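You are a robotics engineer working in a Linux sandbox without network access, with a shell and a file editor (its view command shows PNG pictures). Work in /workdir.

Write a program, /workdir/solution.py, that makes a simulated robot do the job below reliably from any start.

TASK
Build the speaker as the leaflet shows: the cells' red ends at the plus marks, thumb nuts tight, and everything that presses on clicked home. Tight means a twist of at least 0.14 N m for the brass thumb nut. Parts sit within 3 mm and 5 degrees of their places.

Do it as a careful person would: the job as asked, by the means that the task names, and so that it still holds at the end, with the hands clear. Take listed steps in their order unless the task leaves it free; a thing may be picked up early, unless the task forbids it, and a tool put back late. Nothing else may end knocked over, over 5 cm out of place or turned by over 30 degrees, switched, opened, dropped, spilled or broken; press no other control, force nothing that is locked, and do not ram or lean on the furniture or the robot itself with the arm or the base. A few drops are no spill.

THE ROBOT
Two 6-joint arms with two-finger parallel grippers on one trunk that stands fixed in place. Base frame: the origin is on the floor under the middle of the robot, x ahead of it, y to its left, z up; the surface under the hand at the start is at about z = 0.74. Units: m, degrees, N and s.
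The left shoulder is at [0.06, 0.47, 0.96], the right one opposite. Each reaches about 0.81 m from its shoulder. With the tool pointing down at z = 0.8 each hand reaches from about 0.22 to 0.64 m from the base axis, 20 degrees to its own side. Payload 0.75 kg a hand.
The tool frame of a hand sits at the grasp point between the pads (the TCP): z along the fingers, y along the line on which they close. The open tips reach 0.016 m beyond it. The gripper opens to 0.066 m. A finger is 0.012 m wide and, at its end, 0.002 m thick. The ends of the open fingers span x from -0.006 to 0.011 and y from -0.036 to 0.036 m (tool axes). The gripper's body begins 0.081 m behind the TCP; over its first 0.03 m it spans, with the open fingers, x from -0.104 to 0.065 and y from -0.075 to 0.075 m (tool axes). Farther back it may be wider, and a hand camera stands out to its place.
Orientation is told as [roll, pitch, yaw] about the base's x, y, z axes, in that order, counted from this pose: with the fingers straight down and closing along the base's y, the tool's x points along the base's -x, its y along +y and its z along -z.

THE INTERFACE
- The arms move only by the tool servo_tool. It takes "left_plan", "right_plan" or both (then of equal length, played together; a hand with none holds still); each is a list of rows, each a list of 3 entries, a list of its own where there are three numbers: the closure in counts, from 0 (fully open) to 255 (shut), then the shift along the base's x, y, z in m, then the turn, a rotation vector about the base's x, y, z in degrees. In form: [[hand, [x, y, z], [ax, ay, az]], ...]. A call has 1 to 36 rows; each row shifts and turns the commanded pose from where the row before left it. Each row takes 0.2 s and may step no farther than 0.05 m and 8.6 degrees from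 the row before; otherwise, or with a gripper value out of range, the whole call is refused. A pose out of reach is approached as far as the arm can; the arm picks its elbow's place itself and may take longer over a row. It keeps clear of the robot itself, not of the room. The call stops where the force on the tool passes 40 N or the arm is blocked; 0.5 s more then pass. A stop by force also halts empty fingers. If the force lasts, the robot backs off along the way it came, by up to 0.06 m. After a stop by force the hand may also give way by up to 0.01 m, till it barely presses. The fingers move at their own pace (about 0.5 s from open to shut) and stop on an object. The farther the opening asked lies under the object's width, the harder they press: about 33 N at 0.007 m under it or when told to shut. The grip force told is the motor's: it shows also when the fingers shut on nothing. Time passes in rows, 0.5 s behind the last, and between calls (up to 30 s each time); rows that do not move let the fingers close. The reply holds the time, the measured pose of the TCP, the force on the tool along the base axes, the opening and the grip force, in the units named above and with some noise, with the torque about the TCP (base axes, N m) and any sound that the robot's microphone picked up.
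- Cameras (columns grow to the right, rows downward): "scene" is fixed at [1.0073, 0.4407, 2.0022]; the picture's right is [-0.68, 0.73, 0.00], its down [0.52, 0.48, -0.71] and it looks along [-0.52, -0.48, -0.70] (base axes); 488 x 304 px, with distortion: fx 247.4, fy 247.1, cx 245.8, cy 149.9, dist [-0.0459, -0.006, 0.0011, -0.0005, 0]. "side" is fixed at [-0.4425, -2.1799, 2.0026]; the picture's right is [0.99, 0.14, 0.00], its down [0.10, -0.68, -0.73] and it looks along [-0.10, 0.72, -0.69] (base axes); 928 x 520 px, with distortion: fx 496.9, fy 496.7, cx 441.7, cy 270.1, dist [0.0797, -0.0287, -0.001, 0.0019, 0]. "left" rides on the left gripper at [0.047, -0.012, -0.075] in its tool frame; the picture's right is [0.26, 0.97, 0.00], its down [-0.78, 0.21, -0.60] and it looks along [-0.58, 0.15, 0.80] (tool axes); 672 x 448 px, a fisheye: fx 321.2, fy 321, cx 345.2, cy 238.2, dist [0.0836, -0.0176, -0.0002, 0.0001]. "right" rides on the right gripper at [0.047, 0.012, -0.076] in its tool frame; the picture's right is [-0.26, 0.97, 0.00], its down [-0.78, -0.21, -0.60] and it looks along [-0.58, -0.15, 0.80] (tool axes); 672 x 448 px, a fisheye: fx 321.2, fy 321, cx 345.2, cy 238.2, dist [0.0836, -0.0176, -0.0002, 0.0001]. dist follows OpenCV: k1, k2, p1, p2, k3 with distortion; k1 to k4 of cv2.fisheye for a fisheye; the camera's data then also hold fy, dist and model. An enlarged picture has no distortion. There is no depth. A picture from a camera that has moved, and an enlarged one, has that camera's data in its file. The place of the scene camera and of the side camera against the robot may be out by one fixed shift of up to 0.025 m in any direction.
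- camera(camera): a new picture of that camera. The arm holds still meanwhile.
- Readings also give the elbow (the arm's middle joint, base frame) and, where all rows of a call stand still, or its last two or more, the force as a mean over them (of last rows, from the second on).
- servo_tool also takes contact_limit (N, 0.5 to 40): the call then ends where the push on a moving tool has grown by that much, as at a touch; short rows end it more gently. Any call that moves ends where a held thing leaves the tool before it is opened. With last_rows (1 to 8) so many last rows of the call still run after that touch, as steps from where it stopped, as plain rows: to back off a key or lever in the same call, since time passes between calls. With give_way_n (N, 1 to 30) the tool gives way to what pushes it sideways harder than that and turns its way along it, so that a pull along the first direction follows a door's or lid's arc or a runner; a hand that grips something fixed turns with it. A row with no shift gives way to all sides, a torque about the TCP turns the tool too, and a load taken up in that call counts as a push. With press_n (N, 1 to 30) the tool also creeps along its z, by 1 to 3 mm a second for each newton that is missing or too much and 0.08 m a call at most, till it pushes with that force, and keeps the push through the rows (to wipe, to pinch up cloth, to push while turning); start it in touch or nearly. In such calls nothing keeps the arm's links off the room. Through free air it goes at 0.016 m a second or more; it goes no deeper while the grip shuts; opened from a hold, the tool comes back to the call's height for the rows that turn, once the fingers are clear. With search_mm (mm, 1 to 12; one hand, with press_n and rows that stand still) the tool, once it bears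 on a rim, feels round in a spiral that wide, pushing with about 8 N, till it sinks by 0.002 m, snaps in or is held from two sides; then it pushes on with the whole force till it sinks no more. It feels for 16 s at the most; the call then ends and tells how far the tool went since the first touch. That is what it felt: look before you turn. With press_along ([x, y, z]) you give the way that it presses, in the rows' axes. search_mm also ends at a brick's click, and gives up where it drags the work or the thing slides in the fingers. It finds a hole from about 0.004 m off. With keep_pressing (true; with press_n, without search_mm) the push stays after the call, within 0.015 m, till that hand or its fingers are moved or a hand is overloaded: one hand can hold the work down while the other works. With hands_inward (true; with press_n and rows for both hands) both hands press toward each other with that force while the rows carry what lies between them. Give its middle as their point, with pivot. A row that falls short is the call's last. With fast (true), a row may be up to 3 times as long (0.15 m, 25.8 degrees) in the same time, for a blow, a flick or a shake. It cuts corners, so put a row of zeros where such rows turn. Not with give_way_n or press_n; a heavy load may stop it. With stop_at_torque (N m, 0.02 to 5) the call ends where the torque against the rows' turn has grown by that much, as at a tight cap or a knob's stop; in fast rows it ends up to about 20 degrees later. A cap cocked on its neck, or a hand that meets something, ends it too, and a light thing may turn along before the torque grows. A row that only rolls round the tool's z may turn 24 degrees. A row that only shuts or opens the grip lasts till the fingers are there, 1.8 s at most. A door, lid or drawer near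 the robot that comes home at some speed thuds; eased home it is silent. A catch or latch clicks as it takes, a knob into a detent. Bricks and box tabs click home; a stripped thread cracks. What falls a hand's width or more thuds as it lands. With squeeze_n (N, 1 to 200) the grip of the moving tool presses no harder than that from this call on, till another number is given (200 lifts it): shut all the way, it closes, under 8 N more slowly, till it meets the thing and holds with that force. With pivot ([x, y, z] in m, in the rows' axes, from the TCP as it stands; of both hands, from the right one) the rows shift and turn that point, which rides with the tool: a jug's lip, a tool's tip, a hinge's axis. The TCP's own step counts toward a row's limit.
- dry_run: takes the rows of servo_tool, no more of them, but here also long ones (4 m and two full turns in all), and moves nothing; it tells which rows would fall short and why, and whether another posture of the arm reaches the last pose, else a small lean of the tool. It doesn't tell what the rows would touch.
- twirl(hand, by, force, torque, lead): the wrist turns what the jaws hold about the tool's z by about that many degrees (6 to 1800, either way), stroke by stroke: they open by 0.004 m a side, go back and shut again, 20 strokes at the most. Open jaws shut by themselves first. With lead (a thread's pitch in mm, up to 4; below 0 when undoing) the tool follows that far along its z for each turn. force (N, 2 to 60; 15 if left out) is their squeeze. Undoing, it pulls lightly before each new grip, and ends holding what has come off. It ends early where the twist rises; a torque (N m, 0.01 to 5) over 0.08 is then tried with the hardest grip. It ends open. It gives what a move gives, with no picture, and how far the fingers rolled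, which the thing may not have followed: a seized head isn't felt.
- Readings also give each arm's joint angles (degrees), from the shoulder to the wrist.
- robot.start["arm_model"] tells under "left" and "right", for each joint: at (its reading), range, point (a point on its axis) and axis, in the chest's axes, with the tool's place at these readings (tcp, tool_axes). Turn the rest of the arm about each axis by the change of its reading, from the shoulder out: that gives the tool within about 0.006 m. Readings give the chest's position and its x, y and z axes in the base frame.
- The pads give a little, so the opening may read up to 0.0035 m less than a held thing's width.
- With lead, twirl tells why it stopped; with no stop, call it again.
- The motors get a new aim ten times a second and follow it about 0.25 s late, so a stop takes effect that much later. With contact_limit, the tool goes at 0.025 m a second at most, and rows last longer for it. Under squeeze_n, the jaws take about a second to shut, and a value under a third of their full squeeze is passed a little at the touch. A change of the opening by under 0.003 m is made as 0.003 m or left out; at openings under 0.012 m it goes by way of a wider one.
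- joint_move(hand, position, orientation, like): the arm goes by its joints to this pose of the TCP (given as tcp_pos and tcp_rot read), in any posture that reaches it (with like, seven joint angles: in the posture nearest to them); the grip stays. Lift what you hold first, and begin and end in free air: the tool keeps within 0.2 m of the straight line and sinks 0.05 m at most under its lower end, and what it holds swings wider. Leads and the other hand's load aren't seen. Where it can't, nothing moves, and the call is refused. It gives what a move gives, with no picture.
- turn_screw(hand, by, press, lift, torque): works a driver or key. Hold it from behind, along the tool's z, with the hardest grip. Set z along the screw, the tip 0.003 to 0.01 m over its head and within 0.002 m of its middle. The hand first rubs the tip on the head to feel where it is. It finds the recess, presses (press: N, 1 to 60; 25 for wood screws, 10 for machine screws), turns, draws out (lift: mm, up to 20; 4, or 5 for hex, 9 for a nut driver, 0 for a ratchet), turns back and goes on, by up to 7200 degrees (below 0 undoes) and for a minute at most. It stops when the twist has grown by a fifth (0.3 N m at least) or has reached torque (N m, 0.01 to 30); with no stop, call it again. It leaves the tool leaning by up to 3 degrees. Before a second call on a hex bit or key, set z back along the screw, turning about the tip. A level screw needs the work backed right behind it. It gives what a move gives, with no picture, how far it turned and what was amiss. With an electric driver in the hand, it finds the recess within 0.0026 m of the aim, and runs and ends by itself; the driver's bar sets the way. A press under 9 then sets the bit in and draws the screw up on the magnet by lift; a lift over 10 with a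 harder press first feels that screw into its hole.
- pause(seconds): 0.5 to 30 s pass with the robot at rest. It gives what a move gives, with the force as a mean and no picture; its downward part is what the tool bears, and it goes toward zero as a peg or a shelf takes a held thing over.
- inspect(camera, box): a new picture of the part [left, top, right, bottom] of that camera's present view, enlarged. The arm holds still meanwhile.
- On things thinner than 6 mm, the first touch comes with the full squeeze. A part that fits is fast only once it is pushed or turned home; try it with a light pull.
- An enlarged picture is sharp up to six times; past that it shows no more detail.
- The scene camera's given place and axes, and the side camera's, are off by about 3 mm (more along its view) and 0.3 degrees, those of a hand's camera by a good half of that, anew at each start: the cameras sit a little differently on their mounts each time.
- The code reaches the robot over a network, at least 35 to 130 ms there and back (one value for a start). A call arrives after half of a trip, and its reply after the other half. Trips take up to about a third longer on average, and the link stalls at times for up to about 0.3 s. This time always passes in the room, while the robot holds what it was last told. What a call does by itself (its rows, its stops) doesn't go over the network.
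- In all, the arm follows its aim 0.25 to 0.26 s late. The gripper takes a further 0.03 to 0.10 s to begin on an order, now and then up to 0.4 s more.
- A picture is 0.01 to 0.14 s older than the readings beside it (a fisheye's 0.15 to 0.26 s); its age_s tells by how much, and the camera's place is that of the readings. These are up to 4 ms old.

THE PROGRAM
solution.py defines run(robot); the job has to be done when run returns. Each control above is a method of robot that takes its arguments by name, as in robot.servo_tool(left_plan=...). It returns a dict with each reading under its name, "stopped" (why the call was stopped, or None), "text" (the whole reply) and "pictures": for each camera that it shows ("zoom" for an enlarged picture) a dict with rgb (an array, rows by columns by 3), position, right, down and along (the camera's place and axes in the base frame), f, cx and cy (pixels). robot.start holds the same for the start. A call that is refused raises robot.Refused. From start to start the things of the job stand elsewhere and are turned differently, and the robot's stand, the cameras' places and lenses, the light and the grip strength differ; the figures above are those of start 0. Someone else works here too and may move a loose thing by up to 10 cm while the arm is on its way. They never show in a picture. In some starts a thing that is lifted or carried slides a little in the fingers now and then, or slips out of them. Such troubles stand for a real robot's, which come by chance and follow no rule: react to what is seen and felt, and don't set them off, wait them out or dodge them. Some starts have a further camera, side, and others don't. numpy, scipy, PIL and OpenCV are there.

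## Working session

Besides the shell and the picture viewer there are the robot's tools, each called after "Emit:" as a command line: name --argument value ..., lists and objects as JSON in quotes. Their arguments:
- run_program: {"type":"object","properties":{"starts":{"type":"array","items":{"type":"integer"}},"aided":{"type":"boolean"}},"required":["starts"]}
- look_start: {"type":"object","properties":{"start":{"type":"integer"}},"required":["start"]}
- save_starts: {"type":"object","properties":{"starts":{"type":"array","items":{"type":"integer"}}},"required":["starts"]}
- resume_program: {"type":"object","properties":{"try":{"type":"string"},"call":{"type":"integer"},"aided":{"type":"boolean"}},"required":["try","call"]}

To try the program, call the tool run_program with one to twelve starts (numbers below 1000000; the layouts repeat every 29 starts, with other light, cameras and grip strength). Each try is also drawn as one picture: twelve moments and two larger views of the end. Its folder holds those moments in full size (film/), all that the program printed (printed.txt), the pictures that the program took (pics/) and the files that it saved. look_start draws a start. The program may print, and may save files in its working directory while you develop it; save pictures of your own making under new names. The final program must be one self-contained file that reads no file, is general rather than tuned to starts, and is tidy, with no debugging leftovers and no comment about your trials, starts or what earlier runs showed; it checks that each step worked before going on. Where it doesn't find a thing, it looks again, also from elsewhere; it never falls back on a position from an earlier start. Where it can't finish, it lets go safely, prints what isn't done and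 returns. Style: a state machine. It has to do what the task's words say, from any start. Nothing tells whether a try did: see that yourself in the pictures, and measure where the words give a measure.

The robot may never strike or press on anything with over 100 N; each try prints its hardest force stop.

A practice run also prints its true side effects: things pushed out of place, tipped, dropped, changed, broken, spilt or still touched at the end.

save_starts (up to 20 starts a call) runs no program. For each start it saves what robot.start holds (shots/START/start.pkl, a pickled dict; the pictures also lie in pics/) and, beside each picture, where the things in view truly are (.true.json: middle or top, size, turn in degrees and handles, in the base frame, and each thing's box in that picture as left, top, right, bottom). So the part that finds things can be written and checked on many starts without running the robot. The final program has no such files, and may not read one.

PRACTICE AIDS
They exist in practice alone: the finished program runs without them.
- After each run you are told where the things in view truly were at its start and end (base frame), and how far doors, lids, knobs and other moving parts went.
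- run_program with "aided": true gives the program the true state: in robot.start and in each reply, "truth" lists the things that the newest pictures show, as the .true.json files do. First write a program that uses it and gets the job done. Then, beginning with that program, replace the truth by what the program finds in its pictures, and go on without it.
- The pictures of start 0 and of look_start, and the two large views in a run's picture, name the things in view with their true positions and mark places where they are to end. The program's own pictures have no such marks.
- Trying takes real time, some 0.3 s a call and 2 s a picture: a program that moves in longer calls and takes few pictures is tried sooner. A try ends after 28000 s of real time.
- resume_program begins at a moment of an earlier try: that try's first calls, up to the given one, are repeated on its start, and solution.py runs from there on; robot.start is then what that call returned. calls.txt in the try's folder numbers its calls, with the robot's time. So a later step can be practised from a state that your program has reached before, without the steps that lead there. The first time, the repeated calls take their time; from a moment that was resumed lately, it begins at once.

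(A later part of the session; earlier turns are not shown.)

```bash
cd /workdir; cat src/f_plan.py src/g_bench.py
```

```text
# ---------------------------------------------------------------- planning

LEANS = np.array([0, 6, 12, 17, 22, 27, 32, -8]) * DEG
WAIST_LEANS = np.outer([34, 42, 50, 57, 64, 70, 80, 90, 102, 115], (1, -1)).ravel() * DEG
SPINS = np.array([frame(about_z(spin * DEG)) for spin in range(0, 360, 10)])
HOVER = 0.045
RELAY_COST, HOPELESS = 1.5, 25.0
FINGER_TIP = np.array([(x, y, 16.4) for x, y in ((-1.8, 0), (8.7, 0), (-1.8, 1.2), (3.5, 1.5), (8.7, 1.2))]) * MM
FINGER_ROOT = np.array([(x, y, -32) for x, y in ((-20, 0), (19, 0), (-19, 20), (0, 23.5), (19, 22))]) * MM
FINGER_POINTS = np.vstack([FINGER_TIP + share * (FINGER_ROOT - FINGER_TIP) for share in np.r_[0:0.5:0.06, 0.56:1.01:0.11]])
CAMERA_POINTS = np.array([(x, y, z) for x, z in ((72, -62), (40, -55)) for y in (-35, 0, 35)]) * MM
BODY_POINTS = np.array([(x, y, -81) for x in (-104, -60, 20, 65) for y in (-70, -25, 25, 70)]) * MM


def clearance(poses, opening, obstacles):
    """For each tool pose, about how far the hand stays from the table and the obstacles (shape, pose), up to 0.01 m."""
    finger = FINGER_POINTS + (0, opening / 2, 0)
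    hand = np.r_[BODY_POINTS, CAMERA_POINTS, finger, finger * (1, -1, 1)]
    points = np.einsum("nij,kj->nki", poses[:, :3, :3], hand) + poses[:, None, :3, 3]
    room, body = np.minimum(points[..., 2] - TABLE_Z + 3 * MM, 0.01), slice(len(BODY_POINTS))
    room[:, :-2 * len(finger)] = np.minimum(points[:, :-2 * len(finger), 2] - TABLE_Z - 0.022, 0.01)
    for shape, pose in obstacles:
        local = carry(inverse(pose), points)
        outside = (np.abs(local - shape.middle) - shape.size / 2).max(-1)
        room[:, body] = np.minimum(room[:, body], outside[:, body] - 2 * MM)
        near = outside < 0.01
        for planes in shape.blocks if near.any() else ():
            room[near] = np.minimum(room[near], (local[near] @ planes[:, :3].T + planes[:, 3]).max(1))
    return room.min(1)


def grip_pose(spot, heading, lean, pad_x=3 * MM):
    """The tool pose with the pads over the spot and the lowest fingertip at its height."""
    pose = tool_pose((0, 0, 0), heading, lean)
    pad, tips = carry(pose, (pad_x, 0, 11 * MM)), carry(pose, [(-1.8 * MM, 0, 16.4 * MM), (8.7 * MM, 0, 16.4 * MM)])
    pose[:3, 3] = spot - (pad[0], pad[1], tips[:, 2].min())
    return pose


def jaw_width(part):
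    return min(part.width + (0.009 if part is CELL else 0.012), OPEN_WIDTH)


def best_spin(arm, part, place, grip, obstacles, opening):
    """The cost of the best way to have the part at this place with this grip, and the part's pose for it."""
    poses = place @ SPINS[:None if part.round else 1]
    tools = poses @ grip
    strain = np.maximum(arm.strain(tools), arm.strain(shift(z=part.entry + 0.03) @ tools))
    twist = np.abs(wrap(heading_of(tools) - arm.bearing(tools[:, :3, 3])))
    tilt = np.abs(tools[:, 2, 1]) * part.round
    usable = (strain < 1) & (tilt < 0.45) & (tools[:, 2, 2] < -0.1)
    cost = np.where(usable, strain ** 2 + 0.15 * twist + 6 * tilt ** 2, np.inf)
    if usable.any():
        room = clearance(tools[usable], opening, obstacles) / MM
        cost[usable] += 1.5 * np.maximum(1 - room / 4, 0) ** 2 + 1.5 * np.maximum(-room, 0)
    best = int(np.argmin(cost))
    return cost[best], poses[best]


def upright_grips(part):
    return [grip_pose(part.spot, heading, lean) for lean in LEANS for heading in part.headings]


def waist_grips(part):
    """Grips aslant on the waist: the hand leans one way to take the part lying, and the other way to stand it up."""
    return [tool_pose(UP * part.waist, 0.0, lean) @ shift(-3 * MM, 0, -12 * MM) for lean in WAIST_LEANS]


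def grip_costs(arms, part, place, grips, obstacles, taking):
    """For each arm and grip, the cost of taking the part at a place, or of leaving it there."""
    def cost(arm, grip):
        value, pose = best_spin(arm, part, place, grip, obstacles, jaw_width(part) if taking else part.width + 0.006)
        lean = np.arccos(min(-(pose @ grip if part.round else grip)[2, 2], 1.0))
        return value + taking * 0.6 * (lean / (20 * DEG)) ** 2

    return np.array([[cost(arm, grip) for grip in grips] for arm in arms])


def plan_handling(bench, arms, items, target):
    """The best way to bring one of the items to the target: (cost, grip, arm, spot, item). Where there is a spot,
    the part is first put down there, to be taken anew."""
    part, built, upright = items[0].part, bench.built(), upright_grips(items[0].part)

    def cheapest(place, grips, ways, item=None):
        costs = grip_costs(arms, part, place, grips, bench.loose(item) + built, True) + np.array([onward for onward, _ in ways])
        way, arm, grip = np.unravel_index(np.argmin(costs), costs.shape)
        return costs.min(), grips[grip], arms[arm], ways[way][1], item

    def relays(spots, grips, next_grips, ways):
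        return [(grip_costs(arms, part, spot, grips, bench.loose() + built, False) + RELAY_COST + cheapest(spot, next_grips, ways)[0], spot)
                for spot in spots]

    seating = grip_costs(arms, part, target, upright, built, False)
    seating[:, 1:] += HOPELESS * (part is NUT)
    direct, standing = [(seating, None)], [item for item in items if not item.lying]
    plans = [cheapest(item.pose, upright, direct, item) for item in standing]
    if standing and part is not PANEL and min(plan[0] for plan in plans) > RELAY_COST + 0.5:
        ways = direct + relays(bench.resting_spots(part), upright, upright, direct)
        plans = [cheapest(item.pose, upright, ways, item) for item in standing]
    elif not standing:
        waist = waist_grips(part)
        ways = [(np.full((len(arms), len(waist)), np.inf), None)] + relays(bench.resting_spots(part), waist, upright, direct)
        ways += relays(bench.lying_spots(part), waist, waist, ways)
        plans = [cheapest(item.pose, waist, ways, item) for item in items]
    return min(plans, key=lambda plan: plan[0])


def footprint(shape, pose, count=13):
    low, high = shape.corners.min(0), shape.corners.max(0)
    if shape.round_about == 2:
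        return carry(pose, ring_points(high[0], 0, 8))
    corners = np.array([(low[0], low[1], 0), (high[0], low[1], 0), (high[0], high[1], 0), (low[0], high[1], 0)])
    return carry(pose, np.vstack([np.linspace(a, b, count) for a, b in zip(corners, np.roll(corners, -1, axis=0))]))


def flat_distance(shape, poses, points):
    """How far the nearest of the points lies outside the shape's outline from above, for each pose."""
    local = np.einsum("nki,nij->nkj", points - poses[:, None, :3, 3], poses[:, :3, :3])[..., :2]
    if shape.round_about == 2:
        return np.linalg.norm(local, axis=-1).min(1) - shape.size[0] / 2
    beyond = np.abs(local) - shape.size[:2] / 2
    return (np.linalg.norm(np.maximum(beyond, 0), axis=-1) + np.minimum(beyond.max(-1), 0)).min(1)


def flat_poses(xs, ys, yaws, z=TABLE_Z):
    return np.array([frame(about_z(yaw), (x, y, z)) for x, y, yaw in zip(xs, ys, yaws)])


def shell_trouble(poses, left, right, table_edge):
    """By how much (m) the worst of the later steps would be out of easy reach, for each pose of the shell."""
    def beyond(arm, x, y, allowance):
        place = poses[:, :2, :2] @ (x * MM, y * MM) + poses[:, :2, 3]
        return np.linalg.norm(place - arm.shoulder[:2], axis=1) - (arm.upper_arm + arm.forearm - 0.035) - allowance

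    terms = [beyond(left, 0, y, 0.055) for y in (-18, 18)] + [beyond(left, -110, 0, 0.0), beyond(right, -24, 0, 0.06)]
    terms += [np.minimum(beyond(left, x, y, 0.0), beyond(right, x, y, 0.0)) for x, y in STUD_PLACES]
    nearest = np.min([poses[:, 0, :2] @ np.multiply(place, MM) + poses[:, 0, 3] for place in STUD_PLACES], axis=0)
    return np.max(terms, axis=0) + 10 * np.maximum(max(table_edge + 0.016, 0.24) - nearest, 0)


def shell_grips():
    """Ways to take the shell by a wall, and how good each is."""
    walls = [((x, y * 53.75), heading) for x in (0, -45, 45, -85, 85) for y in (-1, 1) for heading in (0, 180)]
    walls += [((x * 128.75, 0), heading) for x in (-1, 1) for heading in (90, 270)]
    grips = [(grip_pose(np.array([*spot, WALL_TOP - 15]) * MM, heading * DEG, lean * DEG), abs(spot[0]) / 400 + lean / 60)
             for spot, heading in walls for lean in (0, 12, 24)]
    return np.array([grip for grip, _ in grips]), np.array([cost for _, cost in grips])


def plan_drag(arms, start, goal, obstacles, table_edge):
    """The first stretch of the best way to slide the shell to the goal: (arm, grip, the shell's poses on the way)."""
    spots = flat_poses(*np.array(np.meshgrid(table_edge + np.arange(0.1, 0.25, 0.01), goal[1, 3] + np.arange(-0.1, 0.1, 0.005), 0.0)).reshape(3, -1))
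    room = np.linalg.norm(spots[:, None, :2, 3] - obstacles[:, :2], axis=2).min(1) - np.hypot(0.13, 0.055)
    worth = np.minimum(room, 0.015) - 0.05 * np.linalg.norm((spots - goal)[:, :2, 3], axis=1)
    hub = spots[np.argmax(worth), :2, 3]
    first, least = np.r_[start[:2, 3], yaw_of(start)], wrap(yaw_of(goal) - yaw_of(start))
    grips, grip_costs = shell_grips()
    best = (np.inf, None)
    for swing in (least, least - np.sign(least) * 2 * np.pi):
        last = np.r_[goal[:2, 3], first[2] + swing]
        for corners in ([first, last], [first, np.r_[hub, first[2]], np.r_[hub, last[2]], last],
                        [first, np.r_[first[0], hub[1], first[2]], np.r_[hub, first[2]], np.r_[hub, last[2]], last]):
            path = [first]
            for a, b in zip(corners, corners[1:]):
                path += list(np.linspace(a, b, int(np.linalg.norm((b - a) * (1, 1, 0.14)) / 0.012) + 2)[1:])
            poses = flat_poses(*np.array(path).T)
            room = flat_distance(SHELL, poses, obstacles)
            cost = 300 * max(0.0, min(0.006, room[0], room[-1]) - room.min()) + 0.01 * len(poses)
            tools = poses[:, None] @ grips
            strain = np.array([arm.strain(tools) for arm in arms])
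            usable = np.array([arm.strain(shift(z=0.035) @ tools) for arm in arms]) < 1
            usable &= strain < 0.9
            stretch, at = None, 0
            for _ in range(4):
                lengths = np.cumprod(usable[:, at:], axis=1).sum(1)
                k, g = np.unravel_index(np.argmax(lengths - grip_costs - strain[:, at:].mean(1).clip(0, 1) / 2), lengths.shape)
                if lengths[k, g] < 2:
                    break
                stretch = stretch or (arms[k], grips[g], poses[:lengths[k, g]])
                at, cost = at + lengths[k, g] - 1, cost + 1
                if at == len(poses) - 1:
                    break
            cost += 0.3 * (len(poses) - 1 - at)
            if stretch and cost < best[0]:
                best = (cost, stretch)
    return best[1]


# ---------------------------------------------------------------- the bench

PANEL_REGION, GRILLE_REGION, SHELL_REGION = (0.555, 0.275), (0.485, -0.345), (0.49, -0.02)
SURVEY_ANGLES = ((0.25, 45, 0), (0.22, -45, 12))
CLOSE_ANGLES = ((0.28, 0, 0), (0.15, 35, 0), (0.15, -35, 0))
FOUND, SURE = 0.55, 0.68
RISES_IN_SHELL = {CELL: 6 * MM, BOARD: 16 * MM, PANEL: 34 * MM}
TILTED_STARTS = np.vstack([leeway(10, 0, 0, 9) * sign * np.eye(6)[k] for k in (0, 1, 5) for sign in (1, -1)])


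class Item:
    """A loose part where it was last seen, and the step that it is kept for, if any."""

    def __init__(self, part, pose, score):
        self.part, self.pose, self.score = part, pose, score
        self.step = None

    @property
    def lying(self):
        return self.part.topples and self.pose[2, 2] < 0.7

    @property
    def shape(self):
        return self.part.side_shape if self.lying else self.part.shape

    @property
    def middle(self):
        return carry(self.pose, self.shape.middle)

    @property
    def floor(self):
        """The point under its middle on which it rests."""
        return np.r_[self.middle[:2], self.pose[2, 3] - (self.part.side_pose[2, 3] if self.lying else self.part.rest - TRAY_Z)]

    def spread(self, across):
        """How far it may lie from where it is believed to be."""
        return leeway(*((7, 5) if self.part is BOARD else (2, 7) if self.lying else (1.2, 4)), across, 5 if self.part is BOARD else 3)


def spot_parts(view, part, floor, extent, others, lying):
    """All parts of a kind that stand, or lie on their sides, round about a point of a level floor."""
    place = shift(*floor) @ (part.side_pose if lying else shift(z=part.rest - TRAY_Z))
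    sought, found = Item(part, place, 0.0), []
    shape, flat = sought.shape, part in (BOARD, PANEL)
    turns = np.arange(0, 1 if part.round and not lying else 360, 4 if part is PANEL else 7 + 5 * lying) * DEG
    pitch = np.clip(shape.size.max() / 12, 1.5 * MM, 4 * MM)
    taller = [thing for thing in others if floor[2] < TRAY_Z + 5 * MM or thing[0].round_about == 2]
    for start in view.seek(shape, place, extent, turns, pitch, 7 if part is NUT or lying else 4, taller):
        prior = covariance(shape, start, leeway(7, 5, 4, 8) if flat else sought.spread(4))
        seen = view.fit(shape, start, prior, 2 * pitch, others)
        for step in TILTED_STARTS if flat and not found else ():
            if 0.2 < seen.score < 0.75:
                other = view.fit(shape, start, prior, 2 * pitch, others, nudge(start, step))
                seen = max(seen, other, key=lambda sighting: sighting.score)
        if seen.score > FOUND and seen.shown > 0.45 and view.shows(carry(seen.pose, shape.middle)[None], others)[0]:
            found.append(Item(part, seen.pose, seen.score))
    return found


class Bench:
    """What is known of the table: the shell, what is built into it, the trays and the loose parts."""

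    def __init__(self):
        self.steps = leaflet()
        self.shell = None
        self.stock, self.gone, self.trays = [], [], {}
        self.table_edge = None

    @property
    def closed(self):
        return any(step.done for step in self.steps if step.part is PANEL)

    def built(self):
        return [(SHELL, self.shell)] + [(step.part.shape, self.shell @ step.seat) for step in self.steps if step.done]

    def loose(self, but=None):
        return [(item.part.shape, item.pose) for item in self.stock if item is not but]

    def lacking(self, part):
        """How many parts of a kind are still needed and not yet clearly seen."""
        return (sum(step.part is part and not step.done for step in self.steps)
                - sum(item.part is part and item.score > SURE for item in self.stock))

    def fit_for(self, step):
        return [item for item in self.stock if item.part is step.part and item.step in (None, step)]

    def assign_cells(self):
        """Each cell has its own holder: the one that it points along as it lies in the tray."""
        def way(item):
            return item.pose[:3, 0] @ self.trays["left"][:3, 1]

        cells = sorted((item for item in self.stock if item.part is CELL), key=way)
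        if not any(item.step for item in cells):
            for item, step in zip(cells, self.steps[int(len(cells) == 1 and way(cells[0]) > 0):]):
                item.step = step

    def wanted(self, side):
        return list(dict.fromkeys(step.part for step in self.steps if not step.done and step.part.home == side))

    def obstacles(self):
        """Points round all that stands on the table but the shell."""
        return np.vstack([footprint(TRAY, tray, 30) for tray in self.trays.values()]
                         + [footprint(shape, pose) for shape, pose in self.loose()])

    def enter(self, item):
        """Adds a loose part, unless a better sighting claims its place or enough of its kind are known."""
        def clash(other):
            if item.part is other.part:
                return np.linalg.norm((item.middle - other.middle)[:2]) < 0.8 * item.shape.size[:2].min()
            big, small = sorted((item, other), key=lambda entry: -entry.shape.size[0])
            place = frame(None, big.middle) if big.lying else big.pose
            return flat_distance(big.shape, place[None], small.middle[None, None])[0] < (-0.005 if big.part is BOARD else 0)

        rivals = [other for other in self.stock if clash(other)]
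        if all(other.score * other.shape.size[0] ** 0.2 < item.score * item.shape.size[0] ** 0.2 for other in rivals):
            item.step = next((other.step for other in rivals if other.part is item.part), None)
            self.stock = [other for other in self.stock if other not in rivals] + [item]
        kind = sorted((other for other in self.stock if other.part is item.part), key=lambda other: -other.score)
        needed = sum(step.part is item.part and not step.done for step in self.steps)
        self.stock = [other for other in self.stock if other not in kind[needed:]]

    def strike(self, item):
        """Forgets a part that was not where it seemed to be, and trusts that place less from now on."""
        self.stock = [other for other in self.stock if other is not item]
        self.gone.append(item)

    def take_in(self, view, centre, extent, parts, lying=False, on_speaker=False):
        """Enters the parts of these kinds that show in a patch of the view: beside the speaker, or in and on it."""
        for part in parts:
            rise = ((PANEL_TOP - 4) * MM if self.closed else RISES_IN_SHELL[part]) if on_speaker else 0.0
            for item in spot_parts(view, part, (*centre[:2], TRAY_Z - 2 * MM * lying + rise), extent, self.built(), lying):
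                doubts = sum(other.part is part and np.linalg.norm(other.middle - item.middle) < 0.015 for other in self.gone)
                doubts += np.linalg.norm(item.middle - self.trays[part.home][:3, 3]) > 0.31 and not on_speaker
                item.score *= 0.8 ** (doubts + 0.4 * lying)
                if item.score > 0.5 and self.over_speaker(item.middle) == on_speaker and not self.built_in(item):
                    self.enter(item)

    def over_speaker(self, point, margin=0.0):
        return flat_distance(SHELL, self.shell[None], point[None, None])[0] < margin

    def built_in(self, item):
        """Whether what seems to be a loose part is one that has been fitted already."""
        return any(flat_distance(shape, pose[None], item.middle[None, None])[0] < 0.4 * item.shape.size.min()
                   for shape, pose in self.built() if shape is item.part.shape or shape.round_about == 2)

    def patches(self):
        """The middles of the patches of table where loose parts may lie, and the arm that sees each best."""
        left, right = self.trays["left"], self.trays["right"]
        middle = (left[:3, 3] + right[:3, 3]) / 2
        near = [("left", carry(left, (-0.06, 0, 0))), ("left", middle + (-0.08, 0.03, 0)), ("left", middle + (0.08, 0.03, 0)),
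                ("right", carry(right, (-0.07, 0, 0))), ("right", carry(right, (0.07, 0, 0))),
                ("right", middle + (-0.08, -0.1, 0)), ("right", middle + (0.08, -0.1, 0))]
        far = [(side, carry(self.trays[side], (x, y * sign, 0))) for side, sign in (("left", 1), ("right", -1))
               for x, y in ((0.1, 0), (-0.1, 0.17), (0.08, 0.17), (-0.17, 0), (0.22, 0))]
        return near, far

    def sight_speaker(self, view, across, near=None):
        """Fits the shell, or the panel once that is on; gives the sighting as one of the shell."""
        seat = shift(z=PANEL_SEAT * MM * self.closed)
        shape = PANEL.shape if self.closed else SHELL
        others = [thing for thing in self.built()[1:] if thing[0] is not shape]
        pivot = None if near is None else frame(None, near)
        seen = pinpoint(view, shape, self.shell @ seat, leeway(0.6, 0.4 + across / 5, across, 3), others, pivot)
        seen.pose = seen.pose @ inverse(seat)
        return seen

    def faces_right_way(self, view, pose):
        """The shell looks alike when turned round but for two pins: above 0 if they are where this pose has them."""
        spread = leeway(0.1, 0.1, 0.3, 0.3)
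        scores = [view.fit(PINS, guess, spread, 0.5 * MM).agreement for guess in (pose, pose @ frame(about_z(np.pi)))]
        return scores[0] - scores[1]

    def find_table_edge(self, view):
        """The table's near edge: the first line across the view, nearer than the trays, where its colour ends."""
        limit = min(footprint(TRAY, tray)[:, 0].min() for tray in self.trays.values()) - 0.012
        middle = (self.trays["left"][1, 3] + self.trays["right"][1, 3]) / 2
        xs = limit - np.arange(0, 0.12, 0.001)
        grid = np.stack(np.meshgrid(xs, middle + np.arange(-0.1, 0.2, 0.004), [TABLE_Z], indexing="ij"), -1)[:, :, 0]
        seen = view.shows(grid.reshape(-1, 3), self.built()).reshape(grid.shape[:2])
        colours = view.sample(view.image, view.project(grid))
        both = seen[5:] & seen[:-5]
        changed = np.linalg.norm(colours[5:] - colours[:-5], axis=2) > 0.12 * np.linalg.norm(colours[:-5], axis=2)
        lines = np.flatnonzero((changed & both).sum(1) > np.maximum(0.75 * both.sum(1), 15))
        self.table_edge = xs[lines[0] + 5] if len(lines) else limit

    def best_place(self, left, right):
        """Where on the free table the shell is easiest to work on."""
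        middle = (self.trays["left"][1, 3] + self.trays["right"][1, 3]) / 2
        grid = np.meshgrid(max(self.table_edge, 0.22) + np.arange(0.058, 0.16, 0.006), middle + np.arange(-0.08, 0.081, 0.006),
                           np.arange(-120, -59, 5) * DEG)
        poses = flat_poses(*np.array(grid).reshape(3, -1))
        room = flat_distance(SHELL, poses, self.obstacles())
        cost = shell_trouble(poses, left, right, self.table_edge) + 10 * np.maximum(0.008 - room, 0)
        return poses[np.argmin(cost + 0.01 * np.abs(poses[:, 0, 0]))]

    def free_floor(self, part, ys, yaws):
        """Free places on the table and in the trays, and how much room there is round each."""
        spots = flat_poses(*np.array(np.meshgrid(self.table_edge + np.arange(0.04, 0.4, 0.02), ys, yaws)).reshape(3, -1))
        room = flat_distance(part.shape, spots, np.vstack([self.obstacles(), footprint(SHELL, self.shell, 27)]))
        inside = [(np.abs(carry(inverse(pose), spots[:, :3, 3])[:, :2]) < shape.size[:2] / 2).all(1)
                  for shape, pose in [(SHELL, self.shell)] + [(TRAY, tray) for tray in self.trays.values()]]
        spots[inside[1] | inside[2], 2, 3] = TRAY_Z
        free = (room > 0.018) & ~inside[0] & (spots[:, 0, 3] > self.table_edge + part.shape.size[0] / 2 + 0.02)
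        return spots[free], room[free]

    def resting_spots(self, part):
        """Free places, on the panel or the table, where a part can be stood to be taken anew."""
        spots = []
        if self.closed and part.shape.size[0] < 0.054:
            spots = [self.shell @ shift(x * MM, y * MM, PANEL_TOP * MM) for x in (-85, -42, 0, 42, 85) for y in (-41, 41)]
            taken = np.vstack([footprint(shape, pose) for shape, pose in self.built()[4:] + self.loose()] + [np.zeros(3)])
            spots = [spot for spot in spots if flat_distance(part.shape, spot[None], taken)[0] > 3 * MM]
        floor = self.free_floor(part, np.arange(-0.16, 0.161, 0.04), np.arange(0, 1 if part.round else 360, 90) * DEG)[0]
        spots += sorted(floor, key=lambda spot: spot[0, 3] + abs(spot[1, 3]))[:8 if part.round else 24]
        if part.round:
            spots += self.roomy_spots(part)
        return [spot @ shift(z=-part.shape.corners[:, 2].min()) for spot in spots]

    def roomy_spots(self, part):
        """A few of the freest places in and near the part's tray."""
        home, chosen = self.trays[part.home][:3, 3] - (0.06, 0, 0), []
        spots, room = self.free_floor(part, home[1] + np.arange(-0.1, 0.101, 0.025), [0.0])
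        for spot in spots[np.argsort(0.15 * np.linalg.norm(spots[:, :3, 3] - home, axis=1) - np.minimum(room, 0.05))]:
            if all(np.linalg.norm((spot - other)[:2, 3]) > 0.055 for other in chosen):
                chosen.append(spot)
        return chosen[:4]

    def lying_spots(self, part):
        """Places where a toppled part can be laid down again, pointing any way."""
        return [spot @ frame(about_z(yaw * DEG)) @ shift(part.waist) @ part.side_pose for spot in self.roomy_spots(part) for yaw in range(0, 360, 30)]
```

```bash
cd /workdir; cat src/c_arm.py src/b2_kit.py
```

```text
# ---------------------------------------------------------------- arms

OPEN_WIDTH = 0.066
TRAVEL_Z = TABLE_Z + 0.135
PLAY = np.array([0.15, 0.66, 0.25, 0.15, 0.14, 0.06]) * DEG
STIFFNESS = np.array([65.0, 245, 290, 40, 75, 10])
TOUCH_FORCE = 8.0
SHORT_WAY = 0.1
TURNING_JOINTS = [0, 1, 3, 4, 5, 6]
BENDING_JOINTS = [1, 2, 4]
SOUNDS = ("snap", "click", "thud", "crack")


def tool_pose(point, heading, lean=0.0):
    """Fingers down, closing across the heading, and leaning so that they point along it."""
    return frame(about_z(heading) @ turn((0, -lean, 0)) @ TOOL_DOWN, point)


def heading_of(poses):
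    return np.arctan2(-poses[..., 1, 0] - poses[..., 0, 1], poses[..., 1, 1] - poses[..., 0, 0])


def camera_pose(picture):
    axes = np.array([picture["right"], picture["down"], picture["along"]], float).T
    return frame(Rotation.from_matrix(axes).as_matrix(), picture["position"])


class Arm:
    """One arm. Poses are true ones: the joint readings plus the errors that its camera has shown them to have."""

    def __init__(self, robot, side):
        self.robot, self.side = robot, side
        model, chest = robot.start["arm_model"][side], np.round(robot.start["chest position"], 3)
        self.model_angles = np.array(model["at"])[TURNING_JOINTS] * DEG
        self.axes = unit(np.array(model["axis"])[TURNING_JOINTS])
        self.pivots = np.array(model["point"])[TURNING_JOINTS] + chest
        self.model_tool = frame(Rotation.from_matrix(np.array(model["tool_axes"]).T).as_matrix(), model["tcp"] + chest)
        self.shoulder, elbow, wrist = self.pivots[BENDING_JOINTS]
        self.upper_arm, self.forearm = np.linalg.norm(elbow - self.shoulder), np.linalg.norm(wrist - elbow)
        self.hand_length = np.linalg.norm(self.model_tool[:3, 3] - wrist)
        self.errors = np.zeros(9)
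        self.slack, self.excess = np.zeros(6), np.zeros(6)
        self.closure = 0
        self.heard = set()
        self.partner = self.load = self.grip = None
        self.roll_axis = -UP
        self.take(robot.start)

    def forward(self, angles):
        """The tool's pose at these joint angles, and how it turns and shifts with each."""
        link, axes, pivots = np.eye(4), [], []
        for axis, pivot, angle in zip(self.axes, self.pivots, angles - self.model_angles):
            axes.append(link[:3, :3] @ axis)
            pivots.append(carry(link, pivot))
            rotation = turn(axis * angle)
            link = link @ frame(rotation, pivot - rotation @ pivot)
        pose, axes = link @ self.model_tool, np.array(axes)
        return pose, np.vstack([axes.T, np.cross(axes, pose[:3, 3] - np.array(pivots)).T])

    def solve(self, pose, angles=None):
        """Joint angles for a pose, elbow up."""
        if angles is None:
            bearing = self.bearing(self.wrist_of(pose))
            senses = np.sign(self.axes[:, 2])
            angles = np.array([senses[0] * bearing, 0.4, 1.4, 0.0, 1.3, senses[5] * wrap(heading_of(pose) - bearing)])
        for _ in range(40):
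            reached, jacobian = self.forward(angles)
            step = np.linalg.solve(jacobian.T @ jacobian + 1e-6 * np.eye(6), jacobian.T @ gap(pose, reached))
            angles = angles + step * min(1.0, 0.3 / max(np.abs(step).max(), 1e-9))
            angles[2] = max(angles[2], 4 * DEG)
            if np.abs(step).max() < 1e-6:
                break
        return angles

    def amiss(self, angles, errors=None):
        """True minus read joint angles: an offset each, and a droop that grows with the tool's leverage."""
        errors = self.errors if errors is None else errors
        droop = np.zeros(6)
        droop[BENDING_JOINTS] = -errors[6:] * self.forward(angles)[1][5, BENDING_JOINTS]
        return errors[:6] + droop

    def wrist_of(self, poses):
        return poses[..., :3, 3] - self.hand_length * poses[..., :3, 2]

    def bearing(self, points):
        return np.arctan2(points[..., 1] - self.shoulder[1], points[..., 0] - self.shoulder[0])

    def spare_reach(self, poses):
        return self.upper_arm + self.forearm - np.linalg.norm(self.wrist_of(poses) - self.shoulder, axis=-1)

    def strain(self, poses):
        """0 for easy poses, 1 and more for those that are too far, too near, or too straight or twisted at the wrist."""
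        wrist = self.wrist_of(poses)
        out = wrist - self.shoulder
        distance, bearing = np.linalg.norm(out, axis=-1), self.bearing(wrist)
        cosine = (self.forearm ** 2 + distance ** 2 - self.upper_arm ** 2) / (2 * self.forearm * distance)
        slope = np.arcsin(out[..., 2] / distance) - np.arccos(np.clip(cosine, -1, 1))
        forearm = np.stack([np.cos(slope) * np.cos(bearing), np.cos(slope) * np.sin(bearing), np.sin(slope)], -1)
        bend = np.arccos(np.clip((forearm * poses[..., :3, 2]).sum(-1), -1, 1)) / DEG
        twist = np.abs(wrap(heading_of(poses) - bearing)) / DEG
        terms = [(0.035 - self.spare_reach(poses)) / 0.027, (32 - bend) / 14, (bend - 100) / 18, (twist - 100) / 50,
                 (0.25 - np.hypot(out[..., 0], out[..., 1])) / 0.07, (0.24 - np.hypot(wrist[..., 0], wrist[..., 1])) / 0.07]
        return np.maximum(np.max(terms, axis=0), 0)

    def take(self, reply):
        self.reply = reply
        rotation = Rotation.from_euler("xyz", reply[self.side + "_tcp_rot"], degrees=True).as_matrix()
        read = frame(rotation @ TOOL_DOWN, reply[self.side + "_tcp_pos"])
        angles = np.array(reply[self.side + "_joint angles"])[TURNING_JOINTS] * DEG
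        pose, jacobian = self.forward(angles)
        weight = np.array([1, 1, 1, 400, 400, 400.0])
        self.joints = angles + np.linalg.solve(jacobian.T @ (jacobian * weight[:, None]) + np.eye(6),
                                               jacobian.T @ (weight * gap(read, pose)))
        self.opening = reply[self.side + "_opening"]
        self.lift = reply[self.side + "_force"][2]
        self.torque = -pose[:3, 2] @ reply[self.side + "_torque"]
        self.heard |= {sound for sound in SOUNDS if sound in reply["text"].lower()}

    @property
    def pose(self):
        return self.forward(self.joints + self.amiss(self.joints))[0]

    def send(self, steps, rests, **options):
        """Plays these steps (turn, shift) and some still rows; tells whether nothing stopped them."""
        rows = [[self.closure, step[3:].tolist(), (step[:3] / DEG).tolist()] for step in [*steps, *np.zeros((rests, 6))]]
        for first in range(0, len(rows), 36):
            self.take(self.robot.servo_tool(**{self.side + "_plan": rows[first:first + 36]}, **options))
            self.partner.take(self.reply)
            if self.reply["stopped"]:
                self.roll_axis = self.forward(self.joints)[0][:3, 2]
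                return False
        for step in steps:
            self.roll_axis = turn(step[:3]) @ self.roll_axis
        return True

    def wrist_way(self, start, end):
        return self.wrist_of(self.forward(end)[0]) - self.wrist_of(self.forward(start)[0])

    def between(self, start, end, share):
        """The pose part way from one set of joint angles to another. On a long way the wrist goes straight;
        on a short one the joints turn evenly, so that none turns back."""
        angles, way = start + share * (end - start), self.wrist_way(start, end)
        return shift(*(share * way - self.wrist_way(start, angles)) * (np.linalg.norm(way) > SHORT_WAY)) @ self.forward(angles)[0]

    def steps_between(self, start, end, pace):
        length = np.linalg.norm((self.forward(end)[0] - self.forward(start)[0])[:3, 3])
        fewest = int(max(length / pace, np.abs(end - start)[3:].max() / (12 * DEG))) + 1
        for count in range(fewest, 4 * fewest + 30):
            poses = [self.between(start, end, share) for share in np.linspace(0, 1, count + 1)]
            steps = np.array([gap(b, a) for a, b in zip(poses, poses[1:])])
            if np.linalg.norm(steps[:, :3], axis=1).max() < 8 * DEG and np.linalg.norm(steps[:, 3:], axis=1).max() < 0.045:
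                return steps
        raise Trouble("no smooth way to a pose")

    def move(self, *goals, pace=0.035, rests=1, **options):
        """Moves through poses. Each joint is sent past its place by the play that its friction leaves."""
        before = self.joints
        places = [before] + [angles - self.amiss(angles - self.amiss(angles)) for angles in map(self.solve, goals)]
        length = np.linalg.norm(self.wrist_way(*places[-2:]))
        if length > SHORT_WAY:
            places.insert(-1, self.solve(self.between(*places[-2:], 1 - 0.7 * SHORT_WAY / length), places[-1]))
        start = aim = before + self.slack
        steps = []
        for place, wanted in zip(places, places[1:]):
            way = np.clip((wanted - place) / (0.08 * DEG), -1, 1)
            steps += list(self.steps_between(aim, wanted + way * PLAY, pace))
            aim = wanted + way * PLAY
        free = self.send(steps, rests, **options)
        moved = (np.abs(self.joints - before) > 0.1 * DEG) & (np.abs(aim - start) > 0.1 * DEG)
        self.slack = np.clip(aim - self.joints, -PLAY, PLAY) if free else np.zeros(6)
        self.slack += 0.6 * moved * free * (np.sign(way) * PLAY - self.slack)
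        self.excess = (aim - self.joints - self.slack) * free
        return free

    def miss(self, goal):
        """How far the tool is from a pose, in m and in radians."""
        step = gap(goal, self.pose)
        return np.linalg.norm(step[3:]), np.linalg.norm(step[:3])

    def within_reach(self, pose):
        out = self.wrist_of(pose) - self.shoulder
        return shift(*-unit(out * (1, 1, 0)) * 1.1 * max(0.0, 0.012 - self.spare_reach(pose))) @ pose

    def travel(self, goal, rests=3):
        """Goes up, over and down to a pose."""
        here = self.pose
        way = []
        if np.linalg.norm((goal - here)[:2, 3]) > 0.03 or self.miss(goal)[1] > 12 * DEG:
            way = [self.within_reach(shift(z=TRAVEL_Z - pose[2, 3]) @ pose) for pose in (here, goal) if pose[2, 3] < TRAVEL_Z - 0.005]
        if goal[2, 3] < TRAVEL_Z - 0.005 and way:
            self.require(self.move(*way, rests=0), way[-1], 0.03)
            way = []
        self.require(self.move(*way, goal, rests=rests), goal, 0.03)
        if self.miss(goal)[0] > 0.012:
            self.require(self.move(goal, rests=rests), goal, 0.012)

    def require(self, free, goal, tolerance):
        if not free:
            raise Trouble(f"the {self.side} arm was stopped: {self.reply['stopped']}")
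        if self.miss(goal)[0] > tolerance:
            raise Trouble(f"the {self.side} arm falls short of a pose")

    def glide(self, goal, stride=0.004):
        """Goes straight down to a pose in short strides, each making good the error of the last, unless something
        holds it up. It tells how much of the way is left."""
        load, idle = np.zeros(6), 0
        for _ in range(int(abs(self.pose[2, 3] - goal[2, 3]) / stride) + 8):
            left = self.pose[2, 3] - goal[2, 3]
            if left < 0.5 * MM:
                break
            if not self.move(shift(z=left - stride if left > 1.3 * stride else 0.0) @ goal):
                return left
            idle = idle + 1 if left - (self.pose[2, 3] - goal[2, 3]) < 0.7 * MM else 0
            load = load * (idle > 0) + self.excess
            if self.lift > TOUCH_FORCE or idle == 3:
                self.slack += load
                break
        return self.pose[2, 3] - goal[2, 3]

    def settle(self, goal, tolerance, tries=5):
        """Corrects the tool's place sideways till it is within the tolerance."""
        for _ in range(tries):
            step = gap(goal, self.pose)
            if np.hypot(*step[3:5]) < tolerance and np.linalg.norm(step[:3]) < 1.0 * DEG:
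                return True
            level = min(self.pose[2, 3] - 0.3 * MM, goal[2, 3] + 1 * MM)
            self.require(self.move(shift(z=max(level - goal[2, 3], -2 * MM)) @ goal), goal, np.inf)
        return False

    def set_opening(self, width):
        self.closure = int(np.clip(round(255 * (1 - width / OPEN_WIDTH)), 0, 255))
        self.send([], 3)

    def bear_down(self, force, step=np.zeros(6), rests=2):
        """Sends the soft joints so far past their places that the tool pushes straight down with this force,
        as it makes a step (turn, shift). A force of 0 takes all load off."""
        jacobian = self.forward(self.joints)[1]
        lead = -force * jacobian[5] / STIFFNESS
        aim = self.joints + lead + np.clip(2 * lead, -PLAY, PLAY) + np.linalg.solve(jacobian, step)
        free = self.send(self.steps_between(self.joints + self.slack, aim, 0.006), rests)
        self.slack = (aim - self.joints) * free
        return free

    def find_roll_axis(self):
        """Commands a whole pose anew, so that the axis of the commanded tool is known exactly."""
        pose = self.forward(self.joints + self.slack)[0]
        angles = Rotation.from_matrix(pose[:3, :3] @ TOOL_DOWN).as_euler("xyz", degrees=True)
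        self.take(self.robot.joint_move(hand=self.side, position=pose[:3, 3].tolist(), orientation=angles.tolist(),
                                        like=list(self.reply[self.side + "_joint angles"])))
        self.roll_axis, self.slack = pose[:3, 2], np.zeros(6)

    @property
    def twist(self):
        """How far the last joint has turned the hand, counter-clockwise from above."""
        return np.sign(self.axes[5, 2]) * self.joints[5]

    def roll(self, angle, stride=23 * DEG, rests=0, **options):
        """Turns the last joint alone, clockwise from above; tells whether nothing stopped it."""
        count = int(abs(angle) / stride) + 1
        return self.send([np.r_[self.roll_axis * angle / count, 0, 0, 0]] * count, rests, **options)


# ---------------------------------------------------------------- the kit (mm; x along the speaker, y toward the knob)

TABLE_Z = 0.74
TRAY_Z = TABLE_Z + 4 * MM
WALL_TOP, BOARD_SEAT, PANEL_SEAT = 44.1, 30.5, 45.9
PANEL_TOP = PANEL_SEAT + 4
STEM_SHOULDER = BOARD_SEAT + 20
STUD_PLACES = [(x, y) for x in (-117, 117) for y in (-41, 41)]
STUD_PROFILE = [(2.9, PANEL_SEAT, 0), (2.9, 59.0, 0), (1.95, 60.2, 1)]
STEM_PROFILE = [(4.95, 2.4, 1), (4.95, 20.0, 1), (2.7, 20.0, 0), (2.7, 24.5, 0), (1.4, 26.9, 1)]
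SHAFT_PROFILE = [(4.2, 13.2, 1), (4.2, 20.0, 1), (2.7, 20.0, 0), (2.7, 24.5, 0), (1.4, 26.9, 1)]


def turned_shape(name, profile, circles=(), colours=(), count=32):
    """An upright turned part. Circles are (radius, height) on its top, the first being its rim."""
    radius = max(r for r, _, _ in profile)
    shape = Shape(name, (-radius, -radius, profile[0][1]), (radius, radius, profile[-1][1]), round_about=2)
    shape.lathe(profile, count=count)
    for k, (r, z) in enumerate(circles):
        shape.circle(0, 0, z, r, count if k == 0 else count // 2)
    del shape.lines[:1]
    for tone, r, z in colours:
        shape.colour(tone, ring_points(r, z + 0.2, 6))
    return shape


def add_pins(shape):
    for x in (-42, 42):
        shape.lathe([(2.05, BOARD_SEAT, 0), (2.05, 35.6, 0), (0.8, 38.4, 1)], x, 22, 8)


def shell_shape():
    shape = Shape("shell", (-130, -55, 0), (130, 55, 60))
    shape.box(0, 0, 130, 55, 0, 5.5)
    shape.rectangle(0, 0, WALL_TOP, 130, 55, 6)
    shape.rectangle(0, 0, 2, 130, 55, 8, top=False)
    a, b = 6.75, 1.7
    plus = np.array([(a, -b), (a, b), (b, b), (b, a), (-b, a), (-b, b), (-a, b), (-a, -b), (-b, -b), (-b, -a), (b, -a), (b, -b)])
    for side in (-1, 1):
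        shape.box(side * 128.75, 0, 1.25, 55, 0, WALL_TOP)
        shape.box(0, side * 53.75, 130, 1.25, 0, WALL_TOP)
        shape.mark(stroke((side * 127.5, -30, WALL_TOP), (side * 127.5, 30, WALL_TOP), 4), top=False)
        shape.mark(stroke((-100, side * 52.5, WALL_TOP), (100, side * 52.5, WALL_TOP), 10), top=False)
        row = side * 17.55
        shape.outline(plus + (side * 54, row), 5.7)
        shape.rectangle(-side * 54, row, 5.7, a, b)
        shape.box(0, row, 25, 4.9, 5, 9.2, 7)
        shape.colour("red", [(side * 54 + dx, row, 6) for dx in (-3, 0, 3)])
        for end in (-1, 1):
            for y in (6.4, 28.6):
                shape.box(end * 21, side * y, 3, 1.45, 5, 18.9, 6)
            shape.box(end * 34.5, row, 1, 5, 5, 23.1, 4)
            shape.lathe([(3.8, 6, 0), (3.8, BOARD_SEAT, 1)], end * 42, side * 22, 8)
    for x, y in STUD_PLACES:
        shape.lathe([(7.5, 6, 0), (7.5, PANEL_SEAT, 1)], x, y, 10)
        shape.lathe(STUD_PROFILE, x, y, 10)
    add_pins(shape)
    shape.colour("dark", [(x, y, 45) for x in (-100, -50, 0, 50, 100) for y in (-49, 49)] + [(x, 0, 45) for x in (-122, 122)])
    return shape


def pins_shape():
    shape = Shape("pins", (-46, 18, BOARD_SEAT), (46, 26, 39))
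    add_pins(shape)
    return shape


def panel_shape():
    shape = Shape("front panel", (-130, -55, 0), (130, 55, 4))
    shape.box(0, 0, 130, 55, 0, 4, 6)
    shape.rectangle(0, 0, 0, 130, 55, 6, top=False)
    for x, y in STUD_PLACES:
        shape.circle(x, y, 4, 3.6, 12)
    for side in (-1, 1):
        shape.circle(side * 114, 0, 4, 8, 24)
        shape.circle(side * 68, 0, 4, 23.5, 40)
    for x in (-24, 0, 24):
        shape.circle(x, -20, 4, 6.2, 10)
        for y in (-37.85, -31.25):
            shape.mark(stroke((x - 8, y, 4), (x + 8, y, 4), 4))
    shape.circle(0, 16, 4, 6.2, 10)
    shape.colour("green", [(x, -34.5, 4.2) for x in (-29, -24, -19)])
    shape.colour("orange", [(x, -34.5, 4.2) for x in (19, 24, 29)])
    shape.colour("grey", [(x, y, 4.2) for x in (-95, 95) for y in (-42, 42)] + [(0, 42, 4.2)])
    return shape


def board_shape():
    shape = Shape("amplifier board", (-48, -30, 0), (48, 30, 27))
    shape.box(0, 0, 48, 30, 0, 2.4, 4)
    shape.rectangle(0, 0, 0, 48, 30, 10, top=False)
    for x in (-42, 42):
        shape.circle(x, 22, 2.4, 2.65, 10)
    for x in (-24, 0, 24):
        shape.lathe(STEM_PROFILE, x, -20, 8)
    shape.box(0, 16, 7.85, 7.85, 2.4, 13.2, 4)
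    shape.rectangle(0, 16, 2.4, 7.85, 7.85, 5, top=False)
    shape.lathe(SHAFT_PROFILE, 0, 16, 8)
    for y in (-2, 10):
        shape.lathe([(3.85, 2.4, 0), (3.85, 10.8, 1)], 29, y, 10)
    shape.box(-29, 1, 6.9, 6.9, 2.4, 4.6, 4)
    shape.colour("green", [(x, y, 2.6) for x, y in ((-42, -12), (-42, 10), (-25, 22), (25, 24), (42, 8), (42, -22), (-12, -4), (12, -4))])
    shape.colour("blue", [(x, 16 + y, 13.4) for x in (-6, 6) for y in (-6, 6)])
    return shape


def cell_shape():
    shape = Shape("cell", (-32.5, -9, -9), (32.5, 9, 9), round_about=0)
    shape.lathe([(9, -32.5, 1), (9, 19.5, 1), (9, 32.3, 1)], count=28, rotation=turn((0, np.pi / 2, 0)))
    shape.top_lines += [stroke((x, -6, 7.5), (x, 6, 7.5), 6) for x in (-32.5, 19.5, 32.3)]
    shape.colour("red", [(x, y, 8.4) for x in (23, 28) for y in (-4, 4)])
    shape.colour("blue", [(x, y, 8.4) for x in (-28, -8, 14) for y in (-4, 4)])
    return shape


def tray_shape():
    shape = Shape("tray", (-150, -135, 0), (150, 135, 10))
    shape.rectangle(0, 0, 10, 148, 133, 10)
    return shape


def fingers_shape(opening):
    """Both fingers, in the tool's frame."""
    shape = Shape("fingers", (-10, -42, -10), (13, 42, 17))
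    for side in (-1, 1):
        def place(points):
            return (np.array(points, float) + (0, opening / MM / 2, 0)) * (1, side, 1)
        shape.block(place([(x, y, 16.4) for x in (-1.8, 8.7) for y in (0, 1.5)] + [(x, y, -32) for x in (-21, 19) for y in (0, 23.5)]))
        shape.block(place(box_corners((-30, 0, -62), (25, 33, -40))))
        shape.mark(stroke(*place([(8.7, 0, 16.4), (-1.84, 0, 16.4)]), 8))
        shape.mark(stroke(*place([(-1.84, 0.17, 16.4), (-11.7, 3.03, -10.4)]), 12))
        shape.mark(stroke(*place([(8.7, 0.62, 16.4), (14.22, 12.22, -10.4)]), 12))
    return shape


def cap_shape(name, tone):
    return turned_shape(name, [(7.5, 0, 1), (7.5, 12.7, 0), (6.8, 14.1, 1)], [(7.2, 13.6)], [(tone, 4.5, 14.1)])


def peg_shape(name, profile, lift):
    """What stands out of the panel of a stud, stem or shaft, from the panel's top."""
    profile = [(r, max(z + lift - PANEL_TOP, 0.0), crease) for r, z, crease in profile]
    return turned_shape(name, profile, [profile[-1][:2]], count=20)


SHELL, PINS, TRAY = shell_shape(), pins_shape(), tray_shape()
STUD = peg_shape("stud", STUD_PROFILE, 0)
STEM = peg_shape("stem", STEM_PROFILE, BOARD_SEAT)
SHAFT = peg_shape("shaft", SHAFT_PROFILE, BOARD_SEAT)
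FLANGE = turned_shape("flange", [(26, 0, 1), (26, 11.2, 1)], [(26, 11.2), (23, 11.2)], count=40)


class Part:
    """A kind of part and how it is held: the width between the pads, the spot (x, y) between them, how low the
    fingertips go, and the headings of the hand. entry is its way from the first touch to its seat, rest how high it
    lies in its tray, top where the fingertips can press on it, keel the slope of its axis when it has toppled,
    flank the tones of its side at some heights, if they differ from its top's."""

    def __init__(self, shape, home, width, tips, entry, spot=(0, 0), headings=(0,), clicks=True, rest=0, top=None, keel=None, flank=()):
        self.shape, self.name, self.home, self.clicks = shape, shape.name, home, clicks
        self.width, self.entry, self.rest = width * MM, entry * MM, TRAY_Z + rest * MM
        self.spot, self.headings = np.array([*spot, tips]) * MM, np.array(headings) * DEG
        self.round = shape.round_about == 2
        self.top = shape.corners[:, 2].max() if top is None else top * MM
        self.topples = keel is not None
        if self.topples:
            profile = shape.lathes[0][0]
            height = (profile[:, 0] * np.cos(keel * DEG) - profile[:, 1] * np.sin(keel * DEG)).max() * MM
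            self.side_shape, self.side_pose = shape.on_its_side(flank, keel * DEG), frame(turn((0, (keel - 90) * DEG, 0)), UP * height)
            self.waist = profile[profile[:, 0] > profile[:, 0].max() - 0.1, 1].mean() * MM


CELL = Part(cell_shape(), "left", 18, -4.5, 13, headings=(0, 180), rest=9, top=6.7)
BOARD = Part(board_shape(), "left", 15.7, 4.5, 8.2, (0, 16), (0, 90, 180, 270), clicks=False, rest=9, top=13.2)
PANEL = Part(panel_shape(), "left", 39.2, -2, 14, (-110.4, 0), (90, 270), clicks=False, rest=14)
NUT = Part(turned_shape("thumb nut", [(7, 0, 0), (7, 3, 0), (10.8, 3, 1), (10.8, 13, 1)], [(10.8, 13), (3.3, 13)],
                        [("yellow", 7.5, 13)]), "left", 21.5, 2.0, 10, clicks=False, keel=0)
DRIVER = Part(turned_shape("driver", [(14.8, 0, 1), (14.8, 11.8, 1), (22.8, 25.8, 0), (22.8, 27.8, 0), (26, 27.8, 1), (26, 39, 1)],
                           [(26, 39), (23, 39)], [("dark", 15, 39), *[("not red", r, 39) for r in (24.2, 24.5, 24.8)]], 40),
              "right", 52, 30, 27.8, clicks=False, keel=22, flank=[("dark", 3), ("dark", 6), ("dark", 9), ("not dark", 17), ("not dark", 23)])
GRILLE = Part(turned_shape("grille", [(29.6, 0, 1), (29.6, 15.9, 1)], [(29.6, 15.9), (26.35, 15.9)],
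                           [("red", 28, 15.9)], 48), "right", 59.2, 4, 11.2)
TWEETER = Part(turned_shape("tweeter", [(7.1, 0, 1), (7.1, 8.3, 0), (10.5, 8.3, 1), (10.5, 18.5, 0), (9.7, 19.5, 0)],
                            [(10.3, 19), (7, 19.5)], [("dark", 8.7, 19.5)]), "right", 21, 11.3, 8.3, keel=0)
KNOB = Part(turned_shape("volume knob", [(11.5, 0, 1), (11.5, 16.8, 1), (10.7, 17.9, 1)], [(11.1, 17.4)],
                         [("grey", 7, 17.9)]), "right", 23, 5, 7, keel=0)
GREEN_CAP = Part(cap_shape("green cap", "green"), "right", 15, 4, 7, keel=0)
WHITE_CAP = Part(cap_shape("white cap", "pale"), "right", 15, 4, 7, keel=0)
ORANGE_CAP = Part(cap_shape("orange cap", "orange"), "right", 15, 4, 7, keel=0)


class Step:
    """A part and its seat in the shell's frame; peg is the shape on the panel that it slips over."""

    def __init__(self, part, x, y, z, yaw=0.0, peg=None):
        self.part, self.peg = part, peg
        self.seat = frame(about_z(yaw * DEG), np.array([x, y, z]) * MM)
        self.done, self.fast, self.tries = False, False, 0


def leaflet():
    return ([Step(CELL, 0, 17.5, 19), Step(CELL, 0, -17.5, 19, 180), Step(BOARD, 0, 0, BOARD_SEAT), Step(PANEL, 0, 0, PANEL_SEAT)]
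            + [Step(NUT, x, y, PANEL_TOP, peg=STUD) for x, y in STUD_PLACES]
            + [Step(DRIVER, x, 0, PANEL_TOP - 27.8) for x in (-68, 68)]
            + [Step(GRILLE, x, 0, PANEL_TOP, peg=FLANGE) for x in (-68, 68)]
            + [Step(TWEETER, x, 0, PANEL_TOP - 8.3) for x in (-114, 114)]
            + [Step(KNOB, 0, 16, STEM_SHOULDER, peg=SHAFT)]
            + [Step(cap, x, -20, STEM_SHOULDER, peg=STEM) for cap, x in ((GREEN_CAP, -24), (WHITE_CAP, 0), (ORANGE_CAP, 24))])
```

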